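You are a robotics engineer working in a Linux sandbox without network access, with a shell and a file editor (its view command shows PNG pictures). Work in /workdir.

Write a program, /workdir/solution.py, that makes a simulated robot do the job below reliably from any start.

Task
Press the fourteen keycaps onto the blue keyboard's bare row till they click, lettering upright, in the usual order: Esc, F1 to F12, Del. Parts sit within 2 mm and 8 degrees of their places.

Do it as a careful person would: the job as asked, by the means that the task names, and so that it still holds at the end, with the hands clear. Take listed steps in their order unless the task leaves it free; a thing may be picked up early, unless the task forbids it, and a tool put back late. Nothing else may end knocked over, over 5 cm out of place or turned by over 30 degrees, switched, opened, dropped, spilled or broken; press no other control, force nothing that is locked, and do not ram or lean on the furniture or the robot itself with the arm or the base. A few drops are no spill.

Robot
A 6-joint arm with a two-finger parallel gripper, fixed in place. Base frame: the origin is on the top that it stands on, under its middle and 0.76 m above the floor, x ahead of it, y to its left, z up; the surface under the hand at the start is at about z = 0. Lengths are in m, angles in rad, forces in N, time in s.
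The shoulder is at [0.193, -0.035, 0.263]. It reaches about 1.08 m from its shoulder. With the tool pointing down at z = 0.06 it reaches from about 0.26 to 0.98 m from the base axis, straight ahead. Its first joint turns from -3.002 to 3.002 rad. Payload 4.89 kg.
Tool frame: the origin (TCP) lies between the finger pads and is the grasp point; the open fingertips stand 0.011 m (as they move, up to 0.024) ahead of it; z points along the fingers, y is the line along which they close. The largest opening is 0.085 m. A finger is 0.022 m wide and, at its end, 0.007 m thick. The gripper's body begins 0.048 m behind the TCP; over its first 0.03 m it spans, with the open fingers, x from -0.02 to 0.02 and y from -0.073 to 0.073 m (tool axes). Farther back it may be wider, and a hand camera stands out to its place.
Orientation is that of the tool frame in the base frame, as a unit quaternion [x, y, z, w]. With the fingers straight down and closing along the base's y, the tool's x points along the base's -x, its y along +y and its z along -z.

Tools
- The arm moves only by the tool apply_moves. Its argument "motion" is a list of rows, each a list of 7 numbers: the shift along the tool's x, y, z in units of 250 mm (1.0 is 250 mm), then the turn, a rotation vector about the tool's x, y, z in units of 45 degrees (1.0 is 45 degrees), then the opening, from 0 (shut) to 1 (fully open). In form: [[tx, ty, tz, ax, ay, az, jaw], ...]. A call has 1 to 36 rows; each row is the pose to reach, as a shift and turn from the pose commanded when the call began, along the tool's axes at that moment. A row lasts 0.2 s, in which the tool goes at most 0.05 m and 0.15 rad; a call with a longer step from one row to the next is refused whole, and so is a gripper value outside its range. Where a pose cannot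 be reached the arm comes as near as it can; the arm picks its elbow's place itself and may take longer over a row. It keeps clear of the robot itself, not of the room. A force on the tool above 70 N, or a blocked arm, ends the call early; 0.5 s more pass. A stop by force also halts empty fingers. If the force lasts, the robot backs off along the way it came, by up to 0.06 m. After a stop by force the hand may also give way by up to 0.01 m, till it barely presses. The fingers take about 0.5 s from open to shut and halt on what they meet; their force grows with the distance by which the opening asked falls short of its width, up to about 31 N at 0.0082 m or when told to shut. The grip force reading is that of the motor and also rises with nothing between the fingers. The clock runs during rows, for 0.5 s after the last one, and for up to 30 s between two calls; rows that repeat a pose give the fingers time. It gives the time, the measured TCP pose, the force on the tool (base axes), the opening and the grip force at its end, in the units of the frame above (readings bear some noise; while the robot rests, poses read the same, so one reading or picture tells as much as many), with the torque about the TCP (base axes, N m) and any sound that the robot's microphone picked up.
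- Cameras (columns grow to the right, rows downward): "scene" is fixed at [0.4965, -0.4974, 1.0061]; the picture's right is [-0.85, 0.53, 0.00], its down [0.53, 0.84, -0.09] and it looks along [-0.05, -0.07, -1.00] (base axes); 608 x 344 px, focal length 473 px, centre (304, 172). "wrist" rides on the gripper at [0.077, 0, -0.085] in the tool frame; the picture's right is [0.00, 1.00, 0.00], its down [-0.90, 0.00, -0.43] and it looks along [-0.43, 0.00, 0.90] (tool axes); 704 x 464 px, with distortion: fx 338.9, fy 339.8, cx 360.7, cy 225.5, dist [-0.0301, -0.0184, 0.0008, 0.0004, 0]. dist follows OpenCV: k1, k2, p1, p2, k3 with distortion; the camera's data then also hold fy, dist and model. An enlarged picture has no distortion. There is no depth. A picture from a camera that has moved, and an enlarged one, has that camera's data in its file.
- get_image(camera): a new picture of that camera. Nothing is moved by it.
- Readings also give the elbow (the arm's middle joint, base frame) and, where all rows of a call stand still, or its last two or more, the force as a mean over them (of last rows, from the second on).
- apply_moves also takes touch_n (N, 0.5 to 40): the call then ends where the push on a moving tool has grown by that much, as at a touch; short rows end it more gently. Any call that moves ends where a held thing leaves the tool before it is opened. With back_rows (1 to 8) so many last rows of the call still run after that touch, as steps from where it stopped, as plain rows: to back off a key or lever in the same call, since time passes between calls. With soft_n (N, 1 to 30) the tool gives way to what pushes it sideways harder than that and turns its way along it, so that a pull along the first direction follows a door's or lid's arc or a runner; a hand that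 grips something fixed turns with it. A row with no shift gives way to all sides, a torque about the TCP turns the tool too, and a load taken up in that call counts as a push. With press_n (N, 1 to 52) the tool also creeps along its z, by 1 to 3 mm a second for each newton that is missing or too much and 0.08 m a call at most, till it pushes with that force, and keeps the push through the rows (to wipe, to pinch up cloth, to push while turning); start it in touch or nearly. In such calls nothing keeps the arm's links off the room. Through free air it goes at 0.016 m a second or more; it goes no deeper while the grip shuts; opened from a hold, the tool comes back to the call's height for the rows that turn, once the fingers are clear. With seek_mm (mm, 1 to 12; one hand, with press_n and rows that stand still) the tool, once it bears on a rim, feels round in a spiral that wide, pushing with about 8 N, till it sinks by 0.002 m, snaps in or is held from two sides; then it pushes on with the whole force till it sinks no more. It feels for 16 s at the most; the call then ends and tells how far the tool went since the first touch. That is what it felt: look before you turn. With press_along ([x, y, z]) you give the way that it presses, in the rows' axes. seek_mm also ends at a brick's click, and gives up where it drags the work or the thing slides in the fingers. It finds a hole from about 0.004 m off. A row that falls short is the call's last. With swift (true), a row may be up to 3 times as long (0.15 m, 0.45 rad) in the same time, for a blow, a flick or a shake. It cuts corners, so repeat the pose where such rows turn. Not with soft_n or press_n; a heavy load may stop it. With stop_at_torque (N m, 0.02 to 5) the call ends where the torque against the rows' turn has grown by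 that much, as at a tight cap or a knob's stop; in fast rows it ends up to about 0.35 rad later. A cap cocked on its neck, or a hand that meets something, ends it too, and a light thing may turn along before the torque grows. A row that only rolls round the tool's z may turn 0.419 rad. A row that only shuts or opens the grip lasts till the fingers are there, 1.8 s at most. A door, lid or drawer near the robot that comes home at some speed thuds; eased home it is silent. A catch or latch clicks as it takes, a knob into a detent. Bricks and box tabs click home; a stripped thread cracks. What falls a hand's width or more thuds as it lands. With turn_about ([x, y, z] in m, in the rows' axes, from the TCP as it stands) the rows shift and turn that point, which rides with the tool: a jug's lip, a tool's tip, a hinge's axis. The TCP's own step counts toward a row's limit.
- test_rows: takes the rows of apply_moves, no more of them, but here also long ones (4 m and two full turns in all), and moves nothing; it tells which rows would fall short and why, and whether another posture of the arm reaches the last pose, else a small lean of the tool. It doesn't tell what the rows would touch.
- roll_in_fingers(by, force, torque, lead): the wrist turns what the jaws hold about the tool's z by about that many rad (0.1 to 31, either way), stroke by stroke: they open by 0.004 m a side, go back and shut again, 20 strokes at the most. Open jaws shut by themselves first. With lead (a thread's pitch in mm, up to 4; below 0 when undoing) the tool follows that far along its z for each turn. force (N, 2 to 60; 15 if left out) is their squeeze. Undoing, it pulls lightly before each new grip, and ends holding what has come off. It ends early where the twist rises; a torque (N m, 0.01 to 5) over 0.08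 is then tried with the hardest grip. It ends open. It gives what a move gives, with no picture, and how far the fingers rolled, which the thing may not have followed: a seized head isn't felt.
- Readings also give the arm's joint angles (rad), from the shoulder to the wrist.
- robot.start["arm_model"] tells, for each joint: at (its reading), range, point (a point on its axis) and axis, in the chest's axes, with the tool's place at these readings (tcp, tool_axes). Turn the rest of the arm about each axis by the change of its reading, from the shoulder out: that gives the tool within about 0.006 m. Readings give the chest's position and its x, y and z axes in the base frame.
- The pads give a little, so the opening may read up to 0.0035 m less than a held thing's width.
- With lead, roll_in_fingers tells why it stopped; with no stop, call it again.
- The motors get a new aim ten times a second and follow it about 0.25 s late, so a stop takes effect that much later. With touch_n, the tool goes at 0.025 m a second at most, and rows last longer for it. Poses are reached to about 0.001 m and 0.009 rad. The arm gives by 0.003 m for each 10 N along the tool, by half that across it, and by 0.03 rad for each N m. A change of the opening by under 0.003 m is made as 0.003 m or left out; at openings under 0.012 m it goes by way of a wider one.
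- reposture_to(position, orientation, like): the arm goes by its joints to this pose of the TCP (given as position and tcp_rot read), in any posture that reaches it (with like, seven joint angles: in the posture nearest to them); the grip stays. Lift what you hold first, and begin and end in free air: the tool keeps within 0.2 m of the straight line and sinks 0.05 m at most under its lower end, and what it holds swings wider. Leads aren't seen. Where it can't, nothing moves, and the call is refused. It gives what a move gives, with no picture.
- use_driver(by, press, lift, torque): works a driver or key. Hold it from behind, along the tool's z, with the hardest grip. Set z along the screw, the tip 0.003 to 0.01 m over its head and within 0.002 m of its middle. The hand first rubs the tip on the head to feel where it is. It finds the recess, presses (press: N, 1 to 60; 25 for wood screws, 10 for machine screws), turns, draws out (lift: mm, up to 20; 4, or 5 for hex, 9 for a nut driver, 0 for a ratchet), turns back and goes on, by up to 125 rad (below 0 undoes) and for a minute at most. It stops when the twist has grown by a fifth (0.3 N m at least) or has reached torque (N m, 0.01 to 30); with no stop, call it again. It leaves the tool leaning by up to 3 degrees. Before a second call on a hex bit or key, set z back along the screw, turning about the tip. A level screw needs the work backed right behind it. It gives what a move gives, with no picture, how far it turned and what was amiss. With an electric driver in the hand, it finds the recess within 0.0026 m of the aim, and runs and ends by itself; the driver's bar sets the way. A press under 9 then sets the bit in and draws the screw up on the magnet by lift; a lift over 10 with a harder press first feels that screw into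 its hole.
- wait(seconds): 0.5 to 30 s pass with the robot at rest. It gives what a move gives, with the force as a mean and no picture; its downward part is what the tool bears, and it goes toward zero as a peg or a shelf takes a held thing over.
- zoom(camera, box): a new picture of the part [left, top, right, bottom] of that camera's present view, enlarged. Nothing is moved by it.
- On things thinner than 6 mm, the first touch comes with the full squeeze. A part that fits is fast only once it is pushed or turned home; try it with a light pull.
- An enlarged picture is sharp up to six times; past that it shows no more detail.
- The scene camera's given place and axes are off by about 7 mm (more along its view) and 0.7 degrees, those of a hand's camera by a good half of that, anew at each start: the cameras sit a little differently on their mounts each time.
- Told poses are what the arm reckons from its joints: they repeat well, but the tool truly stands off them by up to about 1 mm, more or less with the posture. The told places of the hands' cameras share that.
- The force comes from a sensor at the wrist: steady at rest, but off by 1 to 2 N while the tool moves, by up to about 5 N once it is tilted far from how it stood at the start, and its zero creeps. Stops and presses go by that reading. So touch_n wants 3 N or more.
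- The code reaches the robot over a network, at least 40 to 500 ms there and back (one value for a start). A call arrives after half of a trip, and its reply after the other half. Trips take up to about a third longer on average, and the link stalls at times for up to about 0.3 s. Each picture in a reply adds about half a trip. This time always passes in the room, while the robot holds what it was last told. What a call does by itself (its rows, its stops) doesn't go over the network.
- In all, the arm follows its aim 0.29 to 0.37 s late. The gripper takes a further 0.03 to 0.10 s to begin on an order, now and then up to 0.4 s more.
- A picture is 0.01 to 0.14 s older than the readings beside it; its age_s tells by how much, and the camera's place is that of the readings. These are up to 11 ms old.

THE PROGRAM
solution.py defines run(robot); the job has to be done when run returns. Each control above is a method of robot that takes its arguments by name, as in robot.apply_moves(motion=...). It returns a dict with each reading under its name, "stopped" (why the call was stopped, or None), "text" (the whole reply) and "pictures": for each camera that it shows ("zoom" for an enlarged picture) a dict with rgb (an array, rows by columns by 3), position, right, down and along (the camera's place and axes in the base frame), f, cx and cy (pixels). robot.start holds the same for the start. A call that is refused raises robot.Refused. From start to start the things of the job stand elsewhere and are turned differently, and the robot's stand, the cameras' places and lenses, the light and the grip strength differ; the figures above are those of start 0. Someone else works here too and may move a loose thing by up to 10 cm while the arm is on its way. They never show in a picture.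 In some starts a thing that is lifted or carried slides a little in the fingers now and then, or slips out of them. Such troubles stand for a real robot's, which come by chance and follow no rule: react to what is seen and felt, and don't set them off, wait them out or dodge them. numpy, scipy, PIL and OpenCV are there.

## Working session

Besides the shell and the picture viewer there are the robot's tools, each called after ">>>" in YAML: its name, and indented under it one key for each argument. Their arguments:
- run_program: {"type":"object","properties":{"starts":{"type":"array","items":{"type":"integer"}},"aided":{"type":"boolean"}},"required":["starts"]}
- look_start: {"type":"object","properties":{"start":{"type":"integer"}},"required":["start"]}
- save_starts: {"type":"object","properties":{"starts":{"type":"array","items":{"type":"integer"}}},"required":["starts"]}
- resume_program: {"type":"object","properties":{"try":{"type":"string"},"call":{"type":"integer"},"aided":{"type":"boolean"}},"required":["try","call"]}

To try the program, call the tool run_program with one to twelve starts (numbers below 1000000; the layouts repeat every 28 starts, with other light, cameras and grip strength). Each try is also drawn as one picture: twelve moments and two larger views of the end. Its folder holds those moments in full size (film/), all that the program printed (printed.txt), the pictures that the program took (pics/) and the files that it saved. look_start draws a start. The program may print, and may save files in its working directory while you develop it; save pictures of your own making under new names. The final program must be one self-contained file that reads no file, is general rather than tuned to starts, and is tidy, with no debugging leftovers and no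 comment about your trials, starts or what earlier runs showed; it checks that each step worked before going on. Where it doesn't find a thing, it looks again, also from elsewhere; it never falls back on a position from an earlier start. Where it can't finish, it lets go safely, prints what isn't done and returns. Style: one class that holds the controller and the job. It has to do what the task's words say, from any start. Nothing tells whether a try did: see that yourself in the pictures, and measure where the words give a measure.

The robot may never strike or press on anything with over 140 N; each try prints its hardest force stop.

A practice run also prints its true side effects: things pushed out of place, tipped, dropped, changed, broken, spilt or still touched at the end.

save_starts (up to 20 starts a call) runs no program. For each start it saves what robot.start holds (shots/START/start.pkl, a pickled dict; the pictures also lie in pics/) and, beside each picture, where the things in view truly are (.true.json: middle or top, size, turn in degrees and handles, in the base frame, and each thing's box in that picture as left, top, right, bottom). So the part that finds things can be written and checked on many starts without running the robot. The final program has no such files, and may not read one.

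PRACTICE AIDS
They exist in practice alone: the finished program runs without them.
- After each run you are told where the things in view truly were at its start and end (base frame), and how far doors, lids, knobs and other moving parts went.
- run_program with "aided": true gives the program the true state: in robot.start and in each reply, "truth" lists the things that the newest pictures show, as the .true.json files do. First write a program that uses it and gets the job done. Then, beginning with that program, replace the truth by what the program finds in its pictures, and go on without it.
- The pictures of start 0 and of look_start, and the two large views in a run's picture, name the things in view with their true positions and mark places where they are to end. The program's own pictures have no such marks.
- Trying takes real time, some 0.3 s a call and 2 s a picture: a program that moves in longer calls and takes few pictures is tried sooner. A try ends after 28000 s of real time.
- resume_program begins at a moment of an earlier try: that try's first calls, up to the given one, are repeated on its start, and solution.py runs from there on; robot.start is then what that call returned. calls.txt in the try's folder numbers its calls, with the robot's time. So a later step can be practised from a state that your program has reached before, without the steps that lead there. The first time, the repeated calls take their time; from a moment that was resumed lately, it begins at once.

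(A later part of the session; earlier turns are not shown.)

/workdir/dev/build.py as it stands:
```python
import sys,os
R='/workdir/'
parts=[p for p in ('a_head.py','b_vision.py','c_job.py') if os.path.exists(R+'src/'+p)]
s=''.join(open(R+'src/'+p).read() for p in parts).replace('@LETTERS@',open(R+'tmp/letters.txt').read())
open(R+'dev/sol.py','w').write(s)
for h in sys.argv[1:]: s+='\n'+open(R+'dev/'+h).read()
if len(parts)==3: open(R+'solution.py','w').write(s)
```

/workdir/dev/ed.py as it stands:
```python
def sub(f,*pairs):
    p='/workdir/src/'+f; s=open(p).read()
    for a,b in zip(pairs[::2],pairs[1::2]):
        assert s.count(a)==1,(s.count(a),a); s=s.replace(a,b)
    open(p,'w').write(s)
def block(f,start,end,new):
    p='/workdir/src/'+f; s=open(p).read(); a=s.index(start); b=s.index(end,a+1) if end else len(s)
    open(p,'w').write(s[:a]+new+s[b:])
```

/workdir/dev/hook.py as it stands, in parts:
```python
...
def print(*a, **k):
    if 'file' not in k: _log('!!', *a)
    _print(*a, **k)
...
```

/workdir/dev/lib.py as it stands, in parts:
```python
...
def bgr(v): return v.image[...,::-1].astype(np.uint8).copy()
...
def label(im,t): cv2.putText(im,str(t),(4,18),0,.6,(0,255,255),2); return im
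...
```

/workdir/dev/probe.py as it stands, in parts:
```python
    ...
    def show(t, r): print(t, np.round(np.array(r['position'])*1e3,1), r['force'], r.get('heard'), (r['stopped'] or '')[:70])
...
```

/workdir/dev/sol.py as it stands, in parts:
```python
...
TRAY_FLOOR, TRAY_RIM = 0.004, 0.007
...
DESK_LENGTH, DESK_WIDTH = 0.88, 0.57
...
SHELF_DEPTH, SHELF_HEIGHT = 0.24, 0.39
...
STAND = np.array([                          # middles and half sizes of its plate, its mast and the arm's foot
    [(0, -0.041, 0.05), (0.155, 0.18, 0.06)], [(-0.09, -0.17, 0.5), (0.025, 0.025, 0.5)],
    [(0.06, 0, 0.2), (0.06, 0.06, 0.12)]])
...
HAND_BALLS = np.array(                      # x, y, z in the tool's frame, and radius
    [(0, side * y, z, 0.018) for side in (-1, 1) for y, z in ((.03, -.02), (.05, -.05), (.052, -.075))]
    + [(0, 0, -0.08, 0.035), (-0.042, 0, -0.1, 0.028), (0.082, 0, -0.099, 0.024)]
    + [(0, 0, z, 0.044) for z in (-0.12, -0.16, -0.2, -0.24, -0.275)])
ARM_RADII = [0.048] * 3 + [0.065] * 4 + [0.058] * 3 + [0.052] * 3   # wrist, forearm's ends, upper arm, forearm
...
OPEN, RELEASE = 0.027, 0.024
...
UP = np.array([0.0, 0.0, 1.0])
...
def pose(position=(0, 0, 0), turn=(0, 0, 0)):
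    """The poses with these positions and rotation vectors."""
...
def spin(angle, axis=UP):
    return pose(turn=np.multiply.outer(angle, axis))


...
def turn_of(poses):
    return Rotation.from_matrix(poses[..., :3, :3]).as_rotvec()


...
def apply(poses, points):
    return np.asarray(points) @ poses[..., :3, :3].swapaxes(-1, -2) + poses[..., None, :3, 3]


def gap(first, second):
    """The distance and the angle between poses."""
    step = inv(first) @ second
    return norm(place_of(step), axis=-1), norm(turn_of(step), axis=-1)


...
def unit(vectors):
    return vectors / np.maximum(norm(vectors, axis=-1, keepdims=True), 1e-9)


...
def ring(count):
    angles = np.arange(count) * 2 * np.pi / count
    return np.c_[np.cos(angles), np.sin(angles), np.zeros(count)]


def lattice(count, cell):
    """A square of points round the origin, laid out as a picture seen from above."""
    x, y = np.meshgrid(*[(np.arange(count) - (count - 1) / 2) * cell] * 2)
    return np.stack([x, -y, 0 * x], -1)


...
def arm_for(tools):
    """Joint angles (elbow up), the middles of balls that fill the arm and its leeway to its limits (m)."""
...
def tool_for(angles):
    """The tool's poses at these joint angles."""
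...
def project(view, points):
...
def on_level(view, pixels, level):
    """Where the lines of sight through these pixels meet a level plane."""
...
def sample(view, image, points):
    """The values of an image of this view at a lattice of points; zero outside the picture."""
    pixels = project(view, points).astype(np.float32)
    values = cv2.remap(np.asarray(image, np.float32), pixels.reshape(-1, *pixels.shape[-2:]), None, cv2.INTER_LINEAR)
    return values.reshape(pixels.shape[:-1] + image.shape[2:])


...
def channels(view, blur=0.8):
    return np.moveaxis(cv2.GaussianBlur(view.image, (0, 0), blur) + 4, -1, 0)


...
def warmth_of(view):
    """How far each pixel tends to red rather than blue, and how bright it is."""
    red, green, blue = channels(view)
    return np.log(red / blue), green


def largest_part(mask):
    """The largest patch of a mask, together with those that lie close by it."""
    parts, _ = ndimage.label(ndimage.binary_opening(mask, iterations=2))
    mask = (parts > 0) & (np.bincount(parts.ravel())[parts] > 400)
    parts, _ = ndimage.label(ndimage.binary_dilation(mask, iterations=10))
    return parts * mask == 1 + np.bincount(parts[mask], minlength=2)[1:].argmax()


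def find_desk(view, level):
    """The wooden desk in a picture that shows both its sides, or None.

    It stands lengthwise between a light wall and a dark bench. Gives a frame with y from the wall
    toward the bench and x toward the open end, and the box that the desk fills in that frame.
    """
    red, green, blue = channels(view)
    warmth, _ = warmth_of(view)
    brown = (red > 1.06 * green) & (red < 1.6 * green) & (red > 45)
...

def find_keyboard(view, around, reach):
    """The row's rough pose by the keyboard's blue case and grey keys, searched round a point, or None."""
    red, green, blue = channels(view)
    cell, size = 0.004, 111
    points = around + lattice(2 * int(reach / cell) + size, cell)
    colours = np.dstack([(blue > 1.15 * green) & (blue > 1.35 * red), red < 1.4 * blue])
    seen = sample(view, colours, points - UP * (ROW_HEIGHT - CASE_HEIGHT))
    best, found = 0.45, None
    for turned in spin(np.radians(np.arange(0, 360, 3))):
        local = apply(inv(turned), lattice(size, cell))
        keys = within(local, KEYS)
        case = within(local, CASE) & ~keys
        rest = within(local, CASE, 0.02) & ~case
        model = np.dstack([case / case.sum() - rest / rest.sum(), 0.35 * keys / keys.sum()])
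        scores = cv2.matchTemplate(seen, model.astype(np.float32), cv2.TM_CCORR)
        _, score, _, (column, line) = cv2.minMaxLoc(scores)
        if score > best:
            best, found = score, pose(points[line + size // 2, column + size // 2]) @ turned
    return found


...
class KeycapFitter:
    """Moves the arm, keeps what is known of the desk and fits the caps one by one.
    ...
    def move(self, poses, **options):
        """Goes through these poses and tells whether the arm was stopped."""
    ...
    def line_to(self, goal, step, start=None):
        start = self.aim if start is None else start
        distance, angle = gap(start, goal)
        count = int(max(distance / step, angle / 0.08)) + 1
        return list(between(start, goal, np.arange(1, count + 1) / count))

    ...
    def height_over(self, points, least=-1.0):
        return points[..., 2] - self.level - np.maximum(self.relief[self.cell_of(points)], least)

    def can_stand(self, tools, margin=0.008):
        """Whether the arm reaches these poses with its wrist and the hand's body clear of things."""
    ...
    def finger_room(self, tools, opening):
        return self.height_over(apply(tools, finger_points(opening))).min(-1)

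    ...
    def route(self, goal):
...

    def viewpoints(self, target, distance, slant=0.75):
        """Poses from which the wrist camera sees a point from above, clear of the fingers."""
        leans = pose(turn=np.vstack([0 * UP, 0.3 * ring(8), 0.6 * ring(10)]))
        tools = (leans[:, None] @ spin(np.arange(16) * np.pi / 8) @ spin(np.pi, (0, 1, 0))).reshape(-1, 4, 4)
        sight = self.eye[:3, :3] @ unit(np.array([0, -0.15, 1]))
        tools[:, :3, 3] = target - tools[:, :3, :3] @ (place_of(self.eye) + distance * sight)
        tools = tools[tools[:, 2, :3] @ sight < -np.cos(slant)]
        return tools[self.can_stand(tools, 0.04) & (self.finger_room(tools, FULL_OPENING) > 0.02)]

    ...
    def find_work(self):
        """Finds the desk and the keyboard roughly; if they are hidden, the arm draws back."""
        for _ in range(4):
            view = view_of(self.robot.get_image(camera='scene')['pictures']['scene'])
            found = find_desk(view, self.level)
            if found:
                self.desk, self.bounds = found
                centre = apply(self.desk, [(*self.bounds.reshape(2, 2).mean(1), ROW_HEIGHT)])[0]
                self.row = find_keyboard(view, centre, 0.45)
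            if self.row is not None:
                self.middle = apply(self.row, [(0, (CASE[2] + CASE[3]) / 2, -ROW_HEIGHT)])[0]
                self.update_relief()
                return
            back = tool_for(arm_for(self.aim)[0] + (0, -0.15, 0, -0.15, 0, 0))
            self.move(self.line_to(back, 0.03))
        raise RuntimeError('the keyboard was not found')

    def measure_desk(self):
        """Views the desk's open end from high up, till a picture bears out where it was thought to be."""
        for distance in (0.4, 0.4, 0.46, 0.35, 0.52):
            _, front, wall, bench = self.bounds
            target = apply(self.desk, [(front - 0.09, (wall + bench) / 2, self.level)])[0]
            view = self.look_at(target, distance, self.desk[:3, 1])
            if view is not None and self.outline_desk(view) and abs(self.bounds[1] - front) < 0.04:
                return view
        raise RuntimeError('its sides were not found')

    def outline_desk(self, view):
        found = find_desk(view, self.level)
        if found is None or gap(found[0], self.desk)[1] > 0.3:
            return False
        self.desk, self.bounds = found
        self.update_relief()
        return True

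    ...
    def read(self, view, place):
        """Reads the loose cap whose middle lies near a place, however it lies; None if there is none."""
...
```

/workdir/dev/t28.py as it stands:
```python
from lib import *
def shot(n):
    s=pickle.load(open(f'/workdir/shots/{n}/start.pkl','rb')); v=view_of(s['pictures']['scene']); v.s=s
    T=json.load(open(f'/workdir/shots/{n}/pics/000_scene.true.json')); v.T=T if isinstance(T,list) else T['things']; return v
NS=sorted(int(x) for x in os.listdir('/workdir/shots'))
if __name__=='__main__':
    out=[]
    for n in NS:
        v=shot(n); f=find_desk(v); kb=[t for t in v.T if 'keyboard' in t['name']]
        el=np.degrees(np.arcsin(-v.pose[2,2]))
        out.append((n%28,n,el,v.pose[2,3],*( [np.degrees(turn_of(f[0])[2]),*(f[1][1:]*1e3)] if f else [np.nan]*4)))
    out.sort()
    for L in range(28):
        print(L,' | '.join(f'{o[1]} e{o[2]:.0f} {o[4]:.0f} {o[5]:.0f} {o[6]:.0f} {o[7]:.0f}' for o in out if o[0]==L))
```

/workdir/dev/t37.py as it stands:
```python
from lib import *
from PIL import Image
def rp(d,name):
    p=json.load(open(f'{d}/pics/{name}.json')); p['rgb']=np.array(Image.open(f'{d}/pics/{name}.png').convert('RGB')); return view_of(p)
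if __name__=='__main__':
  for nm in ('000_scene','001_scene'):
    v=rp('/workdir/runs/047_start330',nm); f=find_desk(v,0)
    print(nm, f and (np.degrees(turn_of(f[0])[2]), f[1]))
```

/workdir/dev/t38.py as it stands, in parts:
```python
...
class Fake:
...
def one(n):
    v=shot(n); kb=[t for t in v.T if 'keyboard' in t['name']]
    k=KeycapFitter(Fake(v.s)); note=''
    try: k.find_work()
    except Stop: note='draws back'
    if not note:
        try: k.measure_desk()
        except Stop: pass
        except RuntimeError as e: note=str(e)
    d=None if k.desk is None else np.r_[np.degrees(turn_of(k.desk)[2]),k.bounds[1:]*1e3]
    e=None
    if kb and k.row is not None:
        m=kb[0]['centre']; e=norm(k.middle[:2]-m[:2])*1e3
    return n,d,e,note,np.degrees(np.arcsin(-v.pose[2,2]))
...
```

```bash
cd /workdir/dev; cat > t39.py <<'E'
from t28 import *
ims=[]
for n in map(int,sys.argv[1:]):
    v=shot(n); im=bgr(v); f=find_desk(v,0)
    if f:
        b=f[1]; c=apply(f[0],[(b[0],b[2],0),(b[1],b[2],0),(b[1],b[3],0),(b[0],b[3],0)])
        for i,col in enumerate([(255,255,255),(0,255,0),(0,0,255),(255,0,0)]):
            pts=np.linspace(c[i],c[(i+1)%4],30); cv2.polylines(im,[project(v,pts).astype(np.int32)],False,col,1)
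    print(n,np.array(v.s['position']),np.array(v.s['joint angles']) if 'joint angles' in v.s else '')
    ims.append(label(cv2.resize(im,(500,283)),n))
while len(ims)%3: ims.append(0*ims[0])
cv2.imwrite('o.png',np.vstack([np.hstack(ims[i:i+3]) for i in range(0,len(ims),3)]))
E
python3 t39.py 330 1088 1096 1110 1065 1049 1054 122 4
```

```text
330 [0.47 0.33 0.26] [0.41 0.14 0.   1.91 2.05 1.57 0.41]
1088 [ 0.5  -0.1   0.29] [-0.53 -0.06  0.    2.04  1.98  1.57 -0.53]
1096 [0.54 0.15 0.31] [0.03 0.03 0.   1.9  1.92 1.57 0.03]
1110 [ 0.55 -0.02  0.33] [-0.33 -0.01  0.    1.87  1.87  1.57 -0.33]
1065 [ 0.42 -0.46  0.26] [-1.15  0.27  0.    1.74  2.01  1.57 -1.15]
1049 [0.44 0.1  0.27] [-0.09 -0.2   0.    2.22  2.02  1.57 -0.09]
1054 [0.49 0.13 0.35] [-0.01 -0.13  0.    1.93  1.8   1.57 -0.01]
122 [0.15 0.54 0.32] [1.16 0.14 0.   1.74 1.88 1.57 1.16]
4 [ 0.31 -0.23  0.25] [-1.16 -0.33  0.    2.35  2.02  1.57 -1.16]
```

View /workdir/dev/o.png

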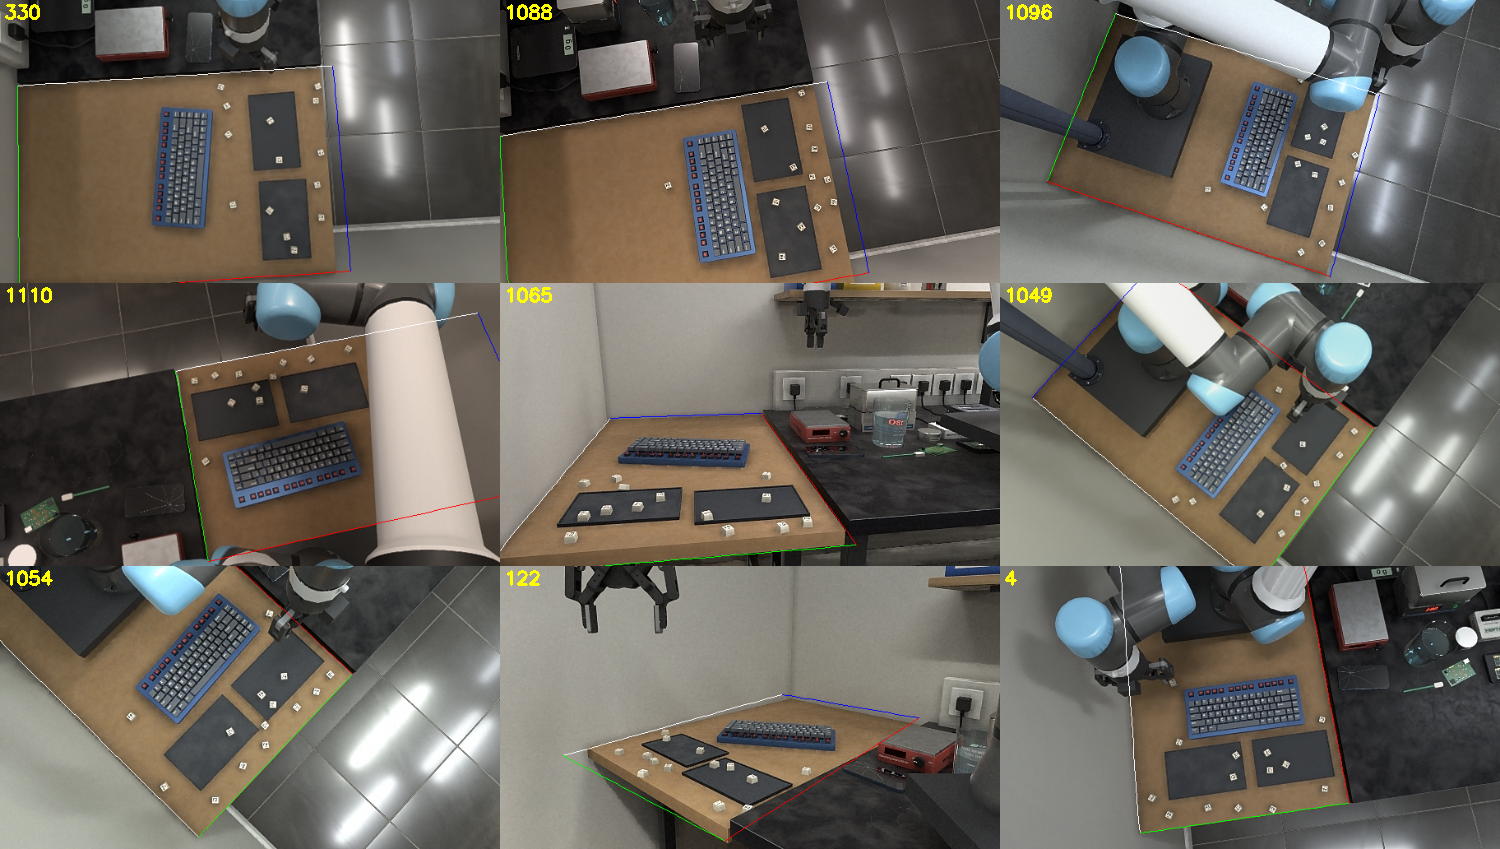

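```bash
cd /workdir/dev; cat > t40.py <<'E'
from t38 import *
def why(k,T,margin=0):
    angles,arm,leeway=arm_for(T[None]); middles=np.concatenate([apply(T[None],HAND_BALLS[:,:3]),arm],-2)
    radii=np.r_[HAND_BALLS[:,3],ARM_RADII]+margin
    x,y,z=np.moveaxis(apply(inv(k.desk),middles),-1,0); back,_,wall,bench=k.bounds
    shelf=np.maximum([x-back-SHELF_DEPTH,bench+.02-y,k.level+SHELF_HEIGHT-z],0)
    parts=np.array([x-back-.01,y-wall,norm(shelf,axis=0)-.01])-radii
    low=len(HAND_BALLS)+4
    shell=radii[:low,None,None]*np.vstack([ring(10),unit(ring(6)-UP),-UP])
    h=k.height_over(middles[:,:low,None]+shell,TRAY_RIM)
    return f'leeway {leeway[0]:.3f} back/wall/shelf {parts.min((1,2))*1e3} heights {h.min()*1e3:.0f} fingers {k.finger_room(T,OPEN)*1e3:.0f} q {angles[0]}'
if __name__=='__main__':
  for n in map(int,sys.argv[1:]):
    v=shot(n); k=KeycapFitter(Fake(v.s)); k.find_work()
    print(n,'start',k.can_stand(k.aim[None],0),why(k,k.aim))
    def tr(goal):
        print('  goal',mm(goal),why(k,goal)); 
        a,b=arm_for(np.array([k.aim,goal]))[0]
        for s in np.linspace(0,1,6)[1:-1]: print('     ',why(k,tool_for(a+s*(b-a))))
        try: print('  route',len(k.route(goal)))
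        except RuntimeError as e: print('  ',e, [len(k.viewpoints(k.middle,d)) for d in (.25,.35,.45)])
        raise Stop
    k.travel=tr
    try: k.measure_desk()
    except Stop: pass
E
python3 t40.py 1065 1049 1054
```

```text
1065 start [False] leeway 0.205 back/wall/shelf [149.67 578.02 -54.  ] heights 74 fingers 48 q [-1.14  0.27  1.74  2.01  1.57 -1.14]
  goal [804.9  143.14 296.77] [ 118.03 -118.03   17.84] leeway 0.099 back/wall/shelf [625.43 199.17 385.43] heights 291 fingers 271 q [ 0.11  0.7   1.01  1.68  1.87 -1.46]
      leeway 0.222 back/wall/shelf [216.52 457.25 -23.48] heights 252 fingers 226 q [-0.89  0.36  1.59  1.95  1.63 -1.21]
      leeway 0.202 back/wall/shelf [285.07 353.46  45.07] heights 275 fingers 255 q [-0.64  0.45  1.45  1.88  1.69 -1.27]
      leeway 0.164 back/wall/shelf [391.74 270.48 171.08] heights 257 fingers 229 q [-0.39  0.53  1.3   1.81  1.75 -1.33]
      leeway 0.130 back/wall/shelf [530.51 211.71 320.53] heights 287 fingers 267 q [-0.14  0.62  1.15  1.75  1.81 -1.4 ]
   there is no clear way [168, 120, 99]
1049 start [False] leeway 0.110 back/wall/shelf [128.36 260.22  -4.6 ] heights 260 fingers 241 q [-0.09 -0.2   2.22  2.02  1.57 -0.09]
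  goal [521.32 -59.39 298.06] [  0. 180.   0.] leeway 0.142 back/wall/shelf [190.1  143.16  58.07] heights 293 fingers 274 q [-0.42 -0.04  2.    1.96  1.57 -0.42]
      leeway 0.116 back/wall/shelf [140.9  240.13  -5.92] heights 268 fingers 248 q [-0.16 -0.17  2.18  2.01  1.57 -0.16]
      leeway 0.122 back/wall/shelf [153.52 218.24   1.25] heights 275 fingers 255 q [-0.22 -0.14  2.13  2.    1.57 -0.22]
      leeway 0.129 back/wall/shelf [166.05 194.68  16.34] heights 281 fingers 262 q [-0.29 -0.11  2.09  1.98  1.57 -0.29]
      leeway 0.135 back/wall/shelf [178.3  169.6   36.01] heights 287 fingers 268 q [-0.35 -0.07  2.04  1.97  1.57 -0.35]
   there is no clear way [77, 48, 33]
1054 start [False] leeway 0.124 back/wall/shelf [157.1  276.16  -9.78] heights 347 fingers 327 q [-0.   -0.13  1.93  1.8   1.57 -0.  ]
  goal [614.65 -75.12 296.99] [  -0.   -162.81   -0.  ] leeway 0.218 back/wall/shelf [303.19 123.26 105.58] heights 291 fingers 272 q [-0.33  0.34  1.5   1.56  1.67 -0.32]
      leeway 0.143 back/wall/shelf [195.67 268.52   3.55] heights 341 fingers 321 q [-0.07 -0.03  1.85  1.75  1.59 -0.07]
      leeway 0.162 back/wall/shelf [234.05 239.03  42.85] heights 332 fingers 313 q [-0.14  0.06  1.76  1.71  1.61 -0.13]
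      leeway 0.181 back/wall/shelf [264.97 204.74  67.47] heights 321 fingers 302 q [-0.2   0.15  1.67  1.66  1.63 -0.19]
      leeway 0.200 back/wall/shelf [284.56 165.99  85.99] heights 307 fingers 288 q [-0.27  0.25  1.59  1.61  1.65 -0.26]
   there is no clear way [82, 32, 34]
```

```bash
cd /workdir/dev; cat ed.py; cp sol.py sol_v1.py; cat > e3.py <<'E'
from ed import *
block('b_vision.py','def find_desk(view, level):','def find_keyboard(','''def find_wood(view):
    """Which pixels show the wooden desk; none if too little of it shows."""
    red, green, blue = channels(view)
    warmth, _ = warmth_of(view)
    brown = (red > 1.06 * green) & (red < 1.6 * green) & (red > 45)
    wood = largest_part(brown & (warmth > np.median(warmth) + 0.25))
    if wood.sum() < 3000:
        return np.zeros_like(wood)
    grey = np.median(warmth[~wood])
    return largest_part(brown & (warmth > grey + 0.65 * (np.median(warmth[wood]) - grey)))


def find_desk(view, level):
    """The desk in a picture, or None.

    It stands between a light wall, a light back wall and a dark bench, and the robot stands on it or
    on the bench. Gives a frame with y from the wall toward the bench and x toward the open end, the
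    box that the desk fills in that frame, and whether both its long sides show.
    """
    wood = find_wood(view)
    if not wood.any():
        return None
    outline = np.argwhere(wood & ~ndimage.binary_erosion(wood))[:, ::-1]
    inner = ((outline > 2) & (outline < np.array(wood.shape[::-1]) - 3)).all(1)
    rim, outward = on_level(view, outline, level), ring(1440).reshape(4, -1, 3)
    depth = outward @ rim.T
    reach = np.quantile(depth, 0.98, axis=-1)
    edge = (np.exp(-((depth - reach[..., None]) / 0.006) ** 2) * inner).sum(-1)
    square = np.sqrt(edge).sum(0).argmax()
    outward, reach, edge = outward[:, square], reach[:, square], edge[:, square]

    ground, brightness = rim.mean(0) + lattice(150, 0.01), warmth_of(view)[1]
    shade = sample(view, brightness, ground) / np.median(brightness[wood])
    beyond = ground @ outward.T > reach + 0.015
    beyond &= ((beyond.sum(-1) == 1) & (shade > 0))[..., None]
    light = (beyond * np.clip(shade - 0.55, -0.3, 0.3)[..., None]).sum((0, 1)) / (beyond.sum((0, 1)) + 50)
    wall, front, bench, back = np.add.outer(range(4), range(4)) % 4
    doubt = np.maximum(reach[wall] + reach[bench] - DESK_WIDTH - 0.05, 0)
    doubt += np.maximum(-np.min([reach[wall], reach[front] + 0.1, DESK_LENGTH - reach[front]], 0), 0)
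    best = np.argmax(light[wall] + 0.5 * light[back] - light[bench] - 5 * doubt)
    wall, front, bench = wall[best], front[best], bench[best]

    clearer, other = sorted((wall, bench), key=lambda side: -edge[side])
    if edge[clearer] < 30:
        return None
    whole = edge[wall] * edge[bench] > 30 ** 2 and abs(reach[wall] + reach[bench] - DESK_WIDTH) < 0.07
    if not whole:
        reach[other] = DESK_WIDTH - reach[clearer]
    box = np.array([reach[front] - DESK_LENGTH, reach[front], -reach[wall], reach[bench]])
    return SimpleNamespace(pose=spin(np.arctan2(outward[front, 1], outward[front, 0])), box=box, whole=whole)


''')
sub('c_job.py','''                self.desk, self.bounds = found
                centre''','''                self.desk, self.bounds = found.pose, found.box
                centre''',
'''            back = tool_for(arm_for(self.aim)[0] + (0, -0.15, 0, -0.15, 0, 0))
            self.move(self.line_to(back, 0.03))
''','''            angles = arm_for(self.aim)[0]
            back = tool_for(angles - np.clip(angles[1] + 0.4, 0, 0.15) * np.array([0, 1, 0, 1, 0, 0]))
            self.move(self.line_to(back, 0.03))
''',
'''        if found is None or gap(found[0], self.desk)[1] > 0.3:
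            return False
        self.desk, self.bounds = found
''','''        if found is None or not found.whole or gap(found.pose, self.desk)[1] > 0.3:
            return False
        self.desk, self.bounds = found.pose, found.box
''',
'''        for distance in (0.4, 0.4, 0.46, 0.35, 0.52):
''','''        for distance in (0.4, 0.4, 0.46, 0.35, 0.52):
            self.step_out()
''',
'''    def viewpoints(self''','''    def step_out(self):
        """If the arm stands tight to the shelf or a wall, the hand goes level to the nearest free place."""
        tools = pose(np.multiply.outer(np.arange(0, 0.25, 0.02), ring(12)).reshape(-1, 3)) @ self.aim
        free = self.can_stand(tools)
        if free.any() and not free[0]:
            self.move(self.line_to(tools[free.argmax()], 0.02))

    def viewpoints(self''')
E
python3 e3.py; python3 build.py hook.py; cp final_v1.py ../solution.py; ls ../runs | tail -60 | tr '\n' ' '; ls ../runs/045_start309/pics | head -12; grep -n "find_desk\|outline_desk\|measure_desk" hook.py
```

```text
def sub(f,*pairs):
    p='/workdir/src/'+f; s=open(p).read()
    for a,b in zip(pairs[::2],pairs[1::2]):
        assert s.count(a)==1,(s.count(a),a); s=s.replace(a,b)
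    open(p,'w').write(s)
def block(f,start,end,new):
    p='/workdir/src/'+f; s=open(p).read(); a=s.index(start); b=s.index(end,a+1) if end else len(s)
    open(p,'w').write(s[:a]+new+s[b:])
035_start1 035_start122 035_start211 035_start218 035_start237 035_start260 035_start265 035_start269 035_start278 035_start38 036_start125 036_start144 036_start153 036_start158 036_start172 036_start181 037_start181 038_start181 039_start181 040_start181 041_start125 041_start181 041_start237 041_start265 041_start88 042_start158 042_start181 042_start237 042_start97 043_start2 044_start209 044_start237 045_start308 045_start309 045_start310 045_start311 045_start312 045_start313 045_start314 045_start315 045_start316 045_start317 046_start318 046_start319 046_start320 046_start321 046_start322 046_start323 046_start324 046_start325 046_start326 047_start327 047_start328 047_start329 047_start330 047_start331 047_start332 047_start333 047_start334 047_start335 000_scene.json
000_scene.png
000_wrist.json
000_wrist.png
001_scene.json
001_scene.png
004_wrist.json
004_wrist.png
006_wrist.json
006_wrist.png
009_wrist.json
009_wrist.png
69:@_after('outline_desk')
```

```bash
cd /workdir/dev; sed -n 66,76p hook.py; python3 - <<'E'
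s=open('t38.py').read()
s=s.replace("""        try: k.measure_desk()
""","""        def mv(poses,**o):
            k.aim=k.tool=poses[-1]; outs.append(gap(k.aim,t0)[0]); return False
        def tr(goal): k.route(goal); raise Stop
        outs=[]; t0=k.aim; k.move=mv; k.travel=tr
        try: k.measure_desk()
""").replace("    d=None if k.desk","    if k.desk is not None and not note and outs: note=f'(steps out {outs[0]*1e3:.0f})'\n    d=None if k.desk")
open('t38.py','w').write(s)
E
cat > t41.py <<'E'
from lib import *
from t37 import rp
import sol_v1
g=lambda p,b: np.r_[np.degrees(turn_of(p)[2]),b[1:]*1e3]
n=0
for d in sorted(glob.glob('/workdir/runs/0[34]*')):
    if int(os.path.basename(d)[:3])<35: continue
    fs=sorted(glob.glob(d+'/pics/*_wrist.json')); fs=[f for f in fs if 0<int(os.path.basename(f)[:3])<6][:1]
    for f in fs:
        v=rp(d,os.path.basename(f)[:-5]); o=sol_v1.find_desk(v,0); w=find_desk(v,0); n+=1
        if o is None or w is None or not w.whole or abs((g(*o)-g(w.pose,w.box))*(10,1,1,1)).max()>8: print(f[14:],o and g(*o),w and (g(w.pose,w.box),w.whole))
print(n)
E
python3 t41.py; time J=2 OMP_NUM_THREADS=1 python3 t38.py 2>&1 | tail -60
```

```text
def _ext(s):
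    w = apply(inv(s.desk), lattice(len(s.wood), MAP_CELL)[ndimage.binary_opening(s.wood > 0, iterations=2)]); w = w[within(w, s.bounds, 0.05)]
    return np.quantile(w[:, :2], [0.001, 0.999], axis=0).T.ravel() * 1e3
@_after('outline_desk')
def _(s, r, v): _log('  desk', r, np.degrees(turn_of(s.desk)[2]).round(1), s.bounds * 1e3, 'cam', place_of(inv(s.desk) @ v.pose) * 1e3)
_print = print
def print(*a, **k):
    if 'file' not in k: _log('!!', *a)
    _print(*a, **k)
def run(robot):
    p = _Proxy(robot); j = KeycapFitter(p); p.job = j; t0 = _t.process_time()
54
1 1 el 32 [   89.     162.85 -1075.44  -523.19] med [   89.75   121.04 -1076.95  -524.37] kb 51.0335538372993 
1 1065 el 15 [   89.5    189.92 -1071.18  -535.53] med [   89.75   121.04 -1076.95  -524.37] kb 88.23115549169614 (steps out 80)
1 1149 el 36 [   90.75   140.8  -1076.32  -525.05] med [   89.75   121.04 -1076.95  -524.37] kb 59.56841146530769 (steps out 20)
3 31 el 67 [   44.25   172.39 -1135.29  -579.38] med [   45.     148.52 -1134.37  -574.37] kb 15.413600533522398 (steps out 40)
3 1067 el 74 [   45.25   132.53 -1124.18  -562.64] med [   45.     148.52 -1134.37  -574.37] kb 16.558068311225185 (steps out 20)
4 32 el 80 [   0.25  663.86 -338.87  234.04] med [   0.25  645.46 -340.01  223.25] kb 12.60407949517079 (steps out 20)
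5 1153 el 77 [   45.5     88.36 -1080.64  -519.93] med [   45.      93.38 -1092.61  -531.1 ] kb 5.340153234993702 (steps out 40)
6 1014 el 48 [   89.75   139.56 -1062.27  -518.9 ] med [   89.75    99.36 -1081.25  -525.59] kb 65.32236100243698 
10 38 el 37 [ 134.75  183.48 -949.52 -411.36] med [ 134.75  164.48 -984.52 -425.2 ] kb 60.03837246733508 
10 122 el 14 [ 134.25  212.26 -911.86 -385.81] med [ 134.75  164.48 -984.52 -425.2 ] kb 108.78481228995628 
10 1102 el 81 [ 134.75  168.09 -977.52 -422.17] med [ 134.75  164.48 -984.52 -425.2 ] kb 26.526153967905106 (steps out 60)
10 1130 el 45 [ 134.75  190.35 -949.14 -408.09] med [ 134.75  164.48 -984.52 -425.2 ] kb 59.70416827426374 
11 1047 el 31 [   89.5    216.16 -1129.48  -586.75] med [   90.     148.52 -1133.96  -577.65] kb 68.90817534455374 
12 1104 el 33 [   89.5    192.01 -1080.09  -557.83] med [   90.     151.7  -1132.01  -571.53] kb 74.20818493084211 
13 1049 el 81 [   1.    650.1  -355.62  217.69] med [  -0.    650.88 -346.69  219.63] kb 5.421168612561534 (steps out 60)
13 1105 el 79 [  -0.    661.45 -340.59  221.03] med [  -0.    650.88 -346.69  219.63] kb 13.967433559000536 (steps out 20)
15 211 el 49 [  134.5    192.63 -1135.28  -580.3 ] med [  135.     145.33 -1128.87  -572.64] kb 55.614479476250246 
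17 269 el 47 [   44.5    187.02 -1145.46  -584.4 ] med [   45.     150.23 -1135.74  -580.82] kb 24.060206904415697 (steps out 20)
18 214 el 79 [  89.75  239.88 -664.75 -122.84] med [   0.    653.29 -346.69  217.71] kb 12.06792242371919 
18 242 el 78 [  91.25  188.08 -639.4  -101.97] med [   0.    653.29 -346.69  217.71] kb 21.263283129927974 (steps out 80)
18 1054 el 86 [   0.25  653.69 -360.97  205.4 ] med [   0.    653.29 -346.69  217.71] kb 17.531444908217104 (steps out 60)
22 22 el 38 [  134.75   148.64 -1060.32  -516.94] med [  135.25    95.76 -1076.95  -521.84] kb 62.26056421548856 
22 218 el 34 [  134.5    151.68 -1065.25  -519.87] med [  135.25    95.76 -1076.95  -521.84] kb 55.96540802000259 
23 1143 el 74 [   44.75   150.71 -1027.66  -473.26] med [   44.87   146.1  -1041.02  -481.48] kb 10.666978122094498 (steps out 20)
26 26 el 74 [  133.75   166.13 -1088.78  -524.9 ] med [  135.     156.39 -1087.45  -525.63] kb 6.0926210724808145 (steps out 20)
26 1062 el 51 [  135.     176.97 -1099.45  -534.74] med [  135.     156.39 -1087.45  -525.63] kb 34.35204856214385 (steps out 20)
27 1119 el 36 [ 135.25  186.64 -979.94 -436.87] med [ 135.    146.95 -984.45 -430.92] kb 46.747344689927466 
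281 shots
real	1m58.359s
user	3m43.436s
sys	0m2.319s
```

```bash
cd /workdir/dev; sed -i 's/b=f\[1\]; c=apply(f\[0\]/b=f.box; c=apply(f.pose/' t39.py; python3 t39.py 214 242 1110 >/dev/null; cat > t42.py <<'E'
from t28 import *
import sol, inspect
src=inspect.getsource(sol.find_desk).replace("    wall, front, bench = wall[best]","    LOG.append((np.degrees(np.arctan2(outward[:,1],outward[:,0])),reach.copy(),edge,light,doubt,beyond.sum((0,1)),best))\n    wall, front, bench = wall[best]")
LOG=[]; exec(src)
if __name__=='__main__':
  for n in map(int,sys.argv[1:]):
    find_desk(shot(n),0); print(n,*LOG[-1],sep='\n   ')
E
python3 t42.py 214 242 1110
```

```text
214
   [ 89.75 179.75 -90.25  -0.25]
   [ 0.24 -0.12  0.34  0.66]
   [202.53 108.03 194.57 230.79]
   [ 0.   -0.04  0.27  0.25]
   [0.02 0.12 0.   0.  ]
   [1877  676 1409  852]
   3
242
   [   1.25   91.25 -178.75  -88.75]
   [ 0.64  0.19 -0.1   0.37]
   [172.92  34.75   8.76 175.91]
   [0.21 0.17 0.07 0.29]
   [0.  0.  0.1 0. ]
   [1566 2021  614 1210]
   0
1110
   [ 89.75 179.75 -90.25  -0.25]
   [ 0.22 -0.15  0.3   0.66]
   [198.88 151.16  23.11 175.66]
   [-0.04  0.08  0.29  0.18]
   [0.05 0.15 0.   0.  ]
   [2237  285 1673 1208]
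   2
```

View /workdir/dev/o.png

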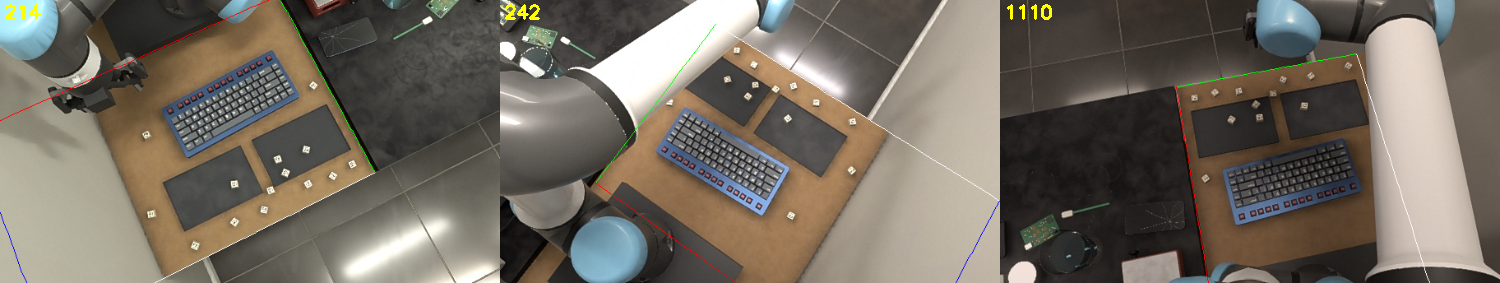

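```bash
cd /workdir/dev; cat > e4.py <<'E'
from ed import *
block('b_vision.py','def find_desk(view, level):','def find_keyboard(','''def find_desk(view, level):
    """The desk in a picture, or None.

    Its sides are told apart by its width and by the robot's plate, which lies wholly on the desk or
    on the bench beside it. Gives a frame with y from the wall toward the bench and x toward the open
    end, the box that the desk fills in that frame, and whether both its long sides show.
    """
    wood = find_wood(view)
    if not wood.any():
        return None
    outline = np.argwhere(wood & ~ndimage.binary_erosion(wood))[:, ::-1]
    inner = ((outline > 2) & (outline < np.array(wood.shape[::-1]) - 3)).all(1)
    outward = ring(1440).reshape(4, -1, 3)
    depth = outward @ on_level(view, outline, level).T
    reach = np.quantile(depth, 0.98, axis=-1)
    edge = (np.exp(-((depth - reach[..., None]) / 0.006) ** 2) * inner).sum(-1)
    square = np.sqrt(edge).sum(0).argmax()
    outward, reach, edge = outward[:, square], reach[:, square], edge[:, square]

    wall, front, bench = np.add.outer(range(3), range(4)) % 4
    plate = STAND[0, 1, 1]
    doubts = np.maximum([reach[wall] + reach[bench] - DESK_WIDTH - 0.05, plate - abs(DESK_WIDTH - reach[wall]),
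                         plate - reach[wall], plate + reach[front] - DESK_LENGTH, -reach[front]], 0)
    best = np.argmax(reach[front] - 10 * doubts.sum(0))
    wall, front, bench = wall[best], front[best], bench[best]

    clearer, other = sorted((wall, bench), key=lambda side: -edge[side])
    if edge[clearer] < 30:
        return None
    whole = edge[wall] * edge[bench] > 30 ** 2 and abs(reach[wall] + reach[bench] - DESK_WIDTH) < 0.07
    if not whole:
        reach[other] = DESK_WIDTH - reach[clearer]
    box = np.array([reach[front] - DESK_LENGTH, reach[front], -reach[wall], reach[bench]])
    return SimpleNamespace(pose=spin(np.arctan2(outward[front, 1], outward[front, 0])), box=box, whole=whole)


''')
E
python3 e4.py; python3 build.py hook.py; cp final_v1.py ../solution.py
cat > t42.py <<'E'
from t28 import *
from t37 import rp
import sol, inspect, copy
src=inspect.getsource(sol.find_desk).replace("    wall, front, bench = wall[best]","    LOG.append(np.sort(reach[front] - 10 * doubts.sum(0)))\n    wall, front, bench = wall[best]")
LOG=[]; exec(src)
rng=np.random.default_rng(0); M=[]; bad=0; none=0; N=0
for n in NS:
    v=shot(n); f=find_desk(v,0); M.append((LOG[-1][-1]-LOG[-1][-2],n,f.whole))
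    for t in range(2):   # stress: a cropped picture with a white band over it
        w=copy.copy(v); a,b=rng.integers(0,70,2),rng.integers(0,50,2)*rng.integers(0,2,2)
        w.image=v.image[b[0]:344-b[1],a[0]:608-a[1]].copy(); w.lens=v.lens.copy(); w.lens[:2,2]-=(a[0],b[0])
        if t: p=rng.uniform((0,0),(600,340)); d=rng.normal(size=2); d*=900/norm(d); cv2.line(w.image,tuple(map(int,p)),tuple(map(int,p+d)),(200,200,200),90)
        g=find_desk(w,0); N+=1
        if g is None: none+=1; print('none',n,t)
        elif gap(g.pose,f.pose)[1]>.06 or abs(g.box-f.box).max()>.08: bad+=1; print(n,t,np.degrees(gap(g.pose,f.pose)[1]).round(1),(g.box-f.box)[1:]*1e3,g.whole)
print([(round(m,2),n) for m,n,_ in sorted(M)[:8]],'one side only:',[n for _,n,w in M if not w],N,bad,none)
E
python3 t41.py & OMP_NUM_THREADS=1 python3 t42.py; wait
```

```text
54
15 1 4.5 [ 79.72 -76.34 -58.89] False
19 1 0.0 [-166.08    0.13    0.1 ] True
20 1 0.0 [-184.29   -0.38   -0.7 ] True
28 1 89.8 [931.19 323.52 328.49] False
32 1 179.8 [-510.41  105.91  103.  ] False
38 1 0.0 [-196.1     0.43   -0.45] True
238 1 0.3 [-81.93  -1.54  -0.32] True
242 1 0.5 [-109.58    3.31    6.2 ] True
none 248 1
249 1 0.0 [-145.89    0.02   -0.02] True
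none 255 1
260 1 0.2 [-463.33    3.54   -0.47] True
261 1 0.3 [-282.56   -2.06   -0.78] True
264 1 0.0 [-100.28   -0.32   21.83] False
1013 1 0.0 [-96.13  -0.36   0.21] True
1032 1 0.5 [-190.99    1.9   -16.01] True
1049 1 90.3 [-294.61   -3.76   -7.07] False
none 1056 1
1086 1 0.0 [-90.83  -6.88   0.32] False
1117 1 0.0 [-307.69    0.12   -2.19] True
1120 1 0.3 [-363.32   -0.62   -1.44] True
none 1129 1
1131 1 38.3 [ 515.13 -325.63 -313.61] False
1156 1 0.5 [-115.91   -1.34   15.66] False
[(np.float64(0.4), 1068), (np.float64(0.41), 209), (np.float64(0.41), 1096), (np.float64(0.42), 1049), (np.float64(0.43), 1152), (np.float64(0.44), 13), (np.float64(0.44), 1040), (np.float64(0.44), 200)] one side only: [1088] 562 20 4
```

```bash
cd /workdir/dev; J=2 OMP_NUM_THREADS=1 python3 t38.py 2>&1 | awk '{print $1,$2,$5,$6,$7,$8,$9,$10,$(NF-2),$(NF-1),$NF}' | cut -c1-110; cd ..; python3 dev/build.py; awk 'length>120' solution.py | wc -l; grep -c "_log" solution.py
```

```text
1 1 [ 89. 162.85 -1075.44 -523.19] med -524.37] kb 51.0335538372993
1 1065 [ 89.5 189.92 -1071.18 -535.53] med (steps out 80)
1 1149 [ 90.75 140.8 -1076.32 -525.05] med (steps out 20)
3 31 [ 44.25 172.39 -1135.29 -579.38] med (steps out 40)
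3 1067 [ 45.25 132.53 -1124.18 -562.64] med (steps out 20)
4 32 [ 0.25 663.86 -338.87 234.04] med (steps out 20)
5 1153 [ 45.5 88.36 -1080.64 -519.93] med (steps out 40)
6 1014 [ 89.75 139.56 -1062.27 -518.9 ] -525.59] kb 65.32236100243698
10 38 [ 134.75 183.48 -949.52 -411.36] med ] kb 60.03837246733508
10 122 [ 134.25 212.26 -911.86 -385.81] med ] kb 108.78481228995628
10 1102 [ 134.75 168.09 -977.52 -422.17] med (steps out 60)
10 1130 [ 134.75 190.35 -949.14 -408.09] med ] kb 59.70416827426374
11 1047 [ 89.5 216.16 -1129.48 -586.75] med -577.65] kb 68.90817534455374
12 1104 [ 89.5 192.01 -1080.09 -557.83] med -571.53] kb 74.20818493084211
13 1049 [ 1. 650.1 -355.62 217.69] med (steps out 60)
13 1105 [ -0. 661.45 -340.59 221.03] med (steps out 20)
15 211 [ 134.5 192.63 -1135.28 -580.3 ] -572.64] kb 55.614479476250246
17 269 [ 44.5 187.02 -1145.46 -584.4 ] (steps out 20)
18 1054 [ 0.25 653.69 -360.97 205.4 ] (steps out 60)
22 22 [ 134.75 148.64 -1060.32 -516.94] med -521.84] kb 62.26056421548856
22 218 [ 134.5 151.68 -1065.25 -519.87] med -521.84] kb 55.96540802000259
23 1143 [ 44.75 150.71 -1027.66 -473.26] med (steps out 20)
26 26 [ 133.75 166.13 -1088.78 -524.9 ] (steps out 20)
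26 1062 [ 135. 176.97 -1099.45 -534.74] med (steps out 20)
27 1119 [ 135.25 186.64 -979.94 -436.87] med -430.92] kb 46.747344689927466
281 shots       281 shots 281 shots
0
0
```

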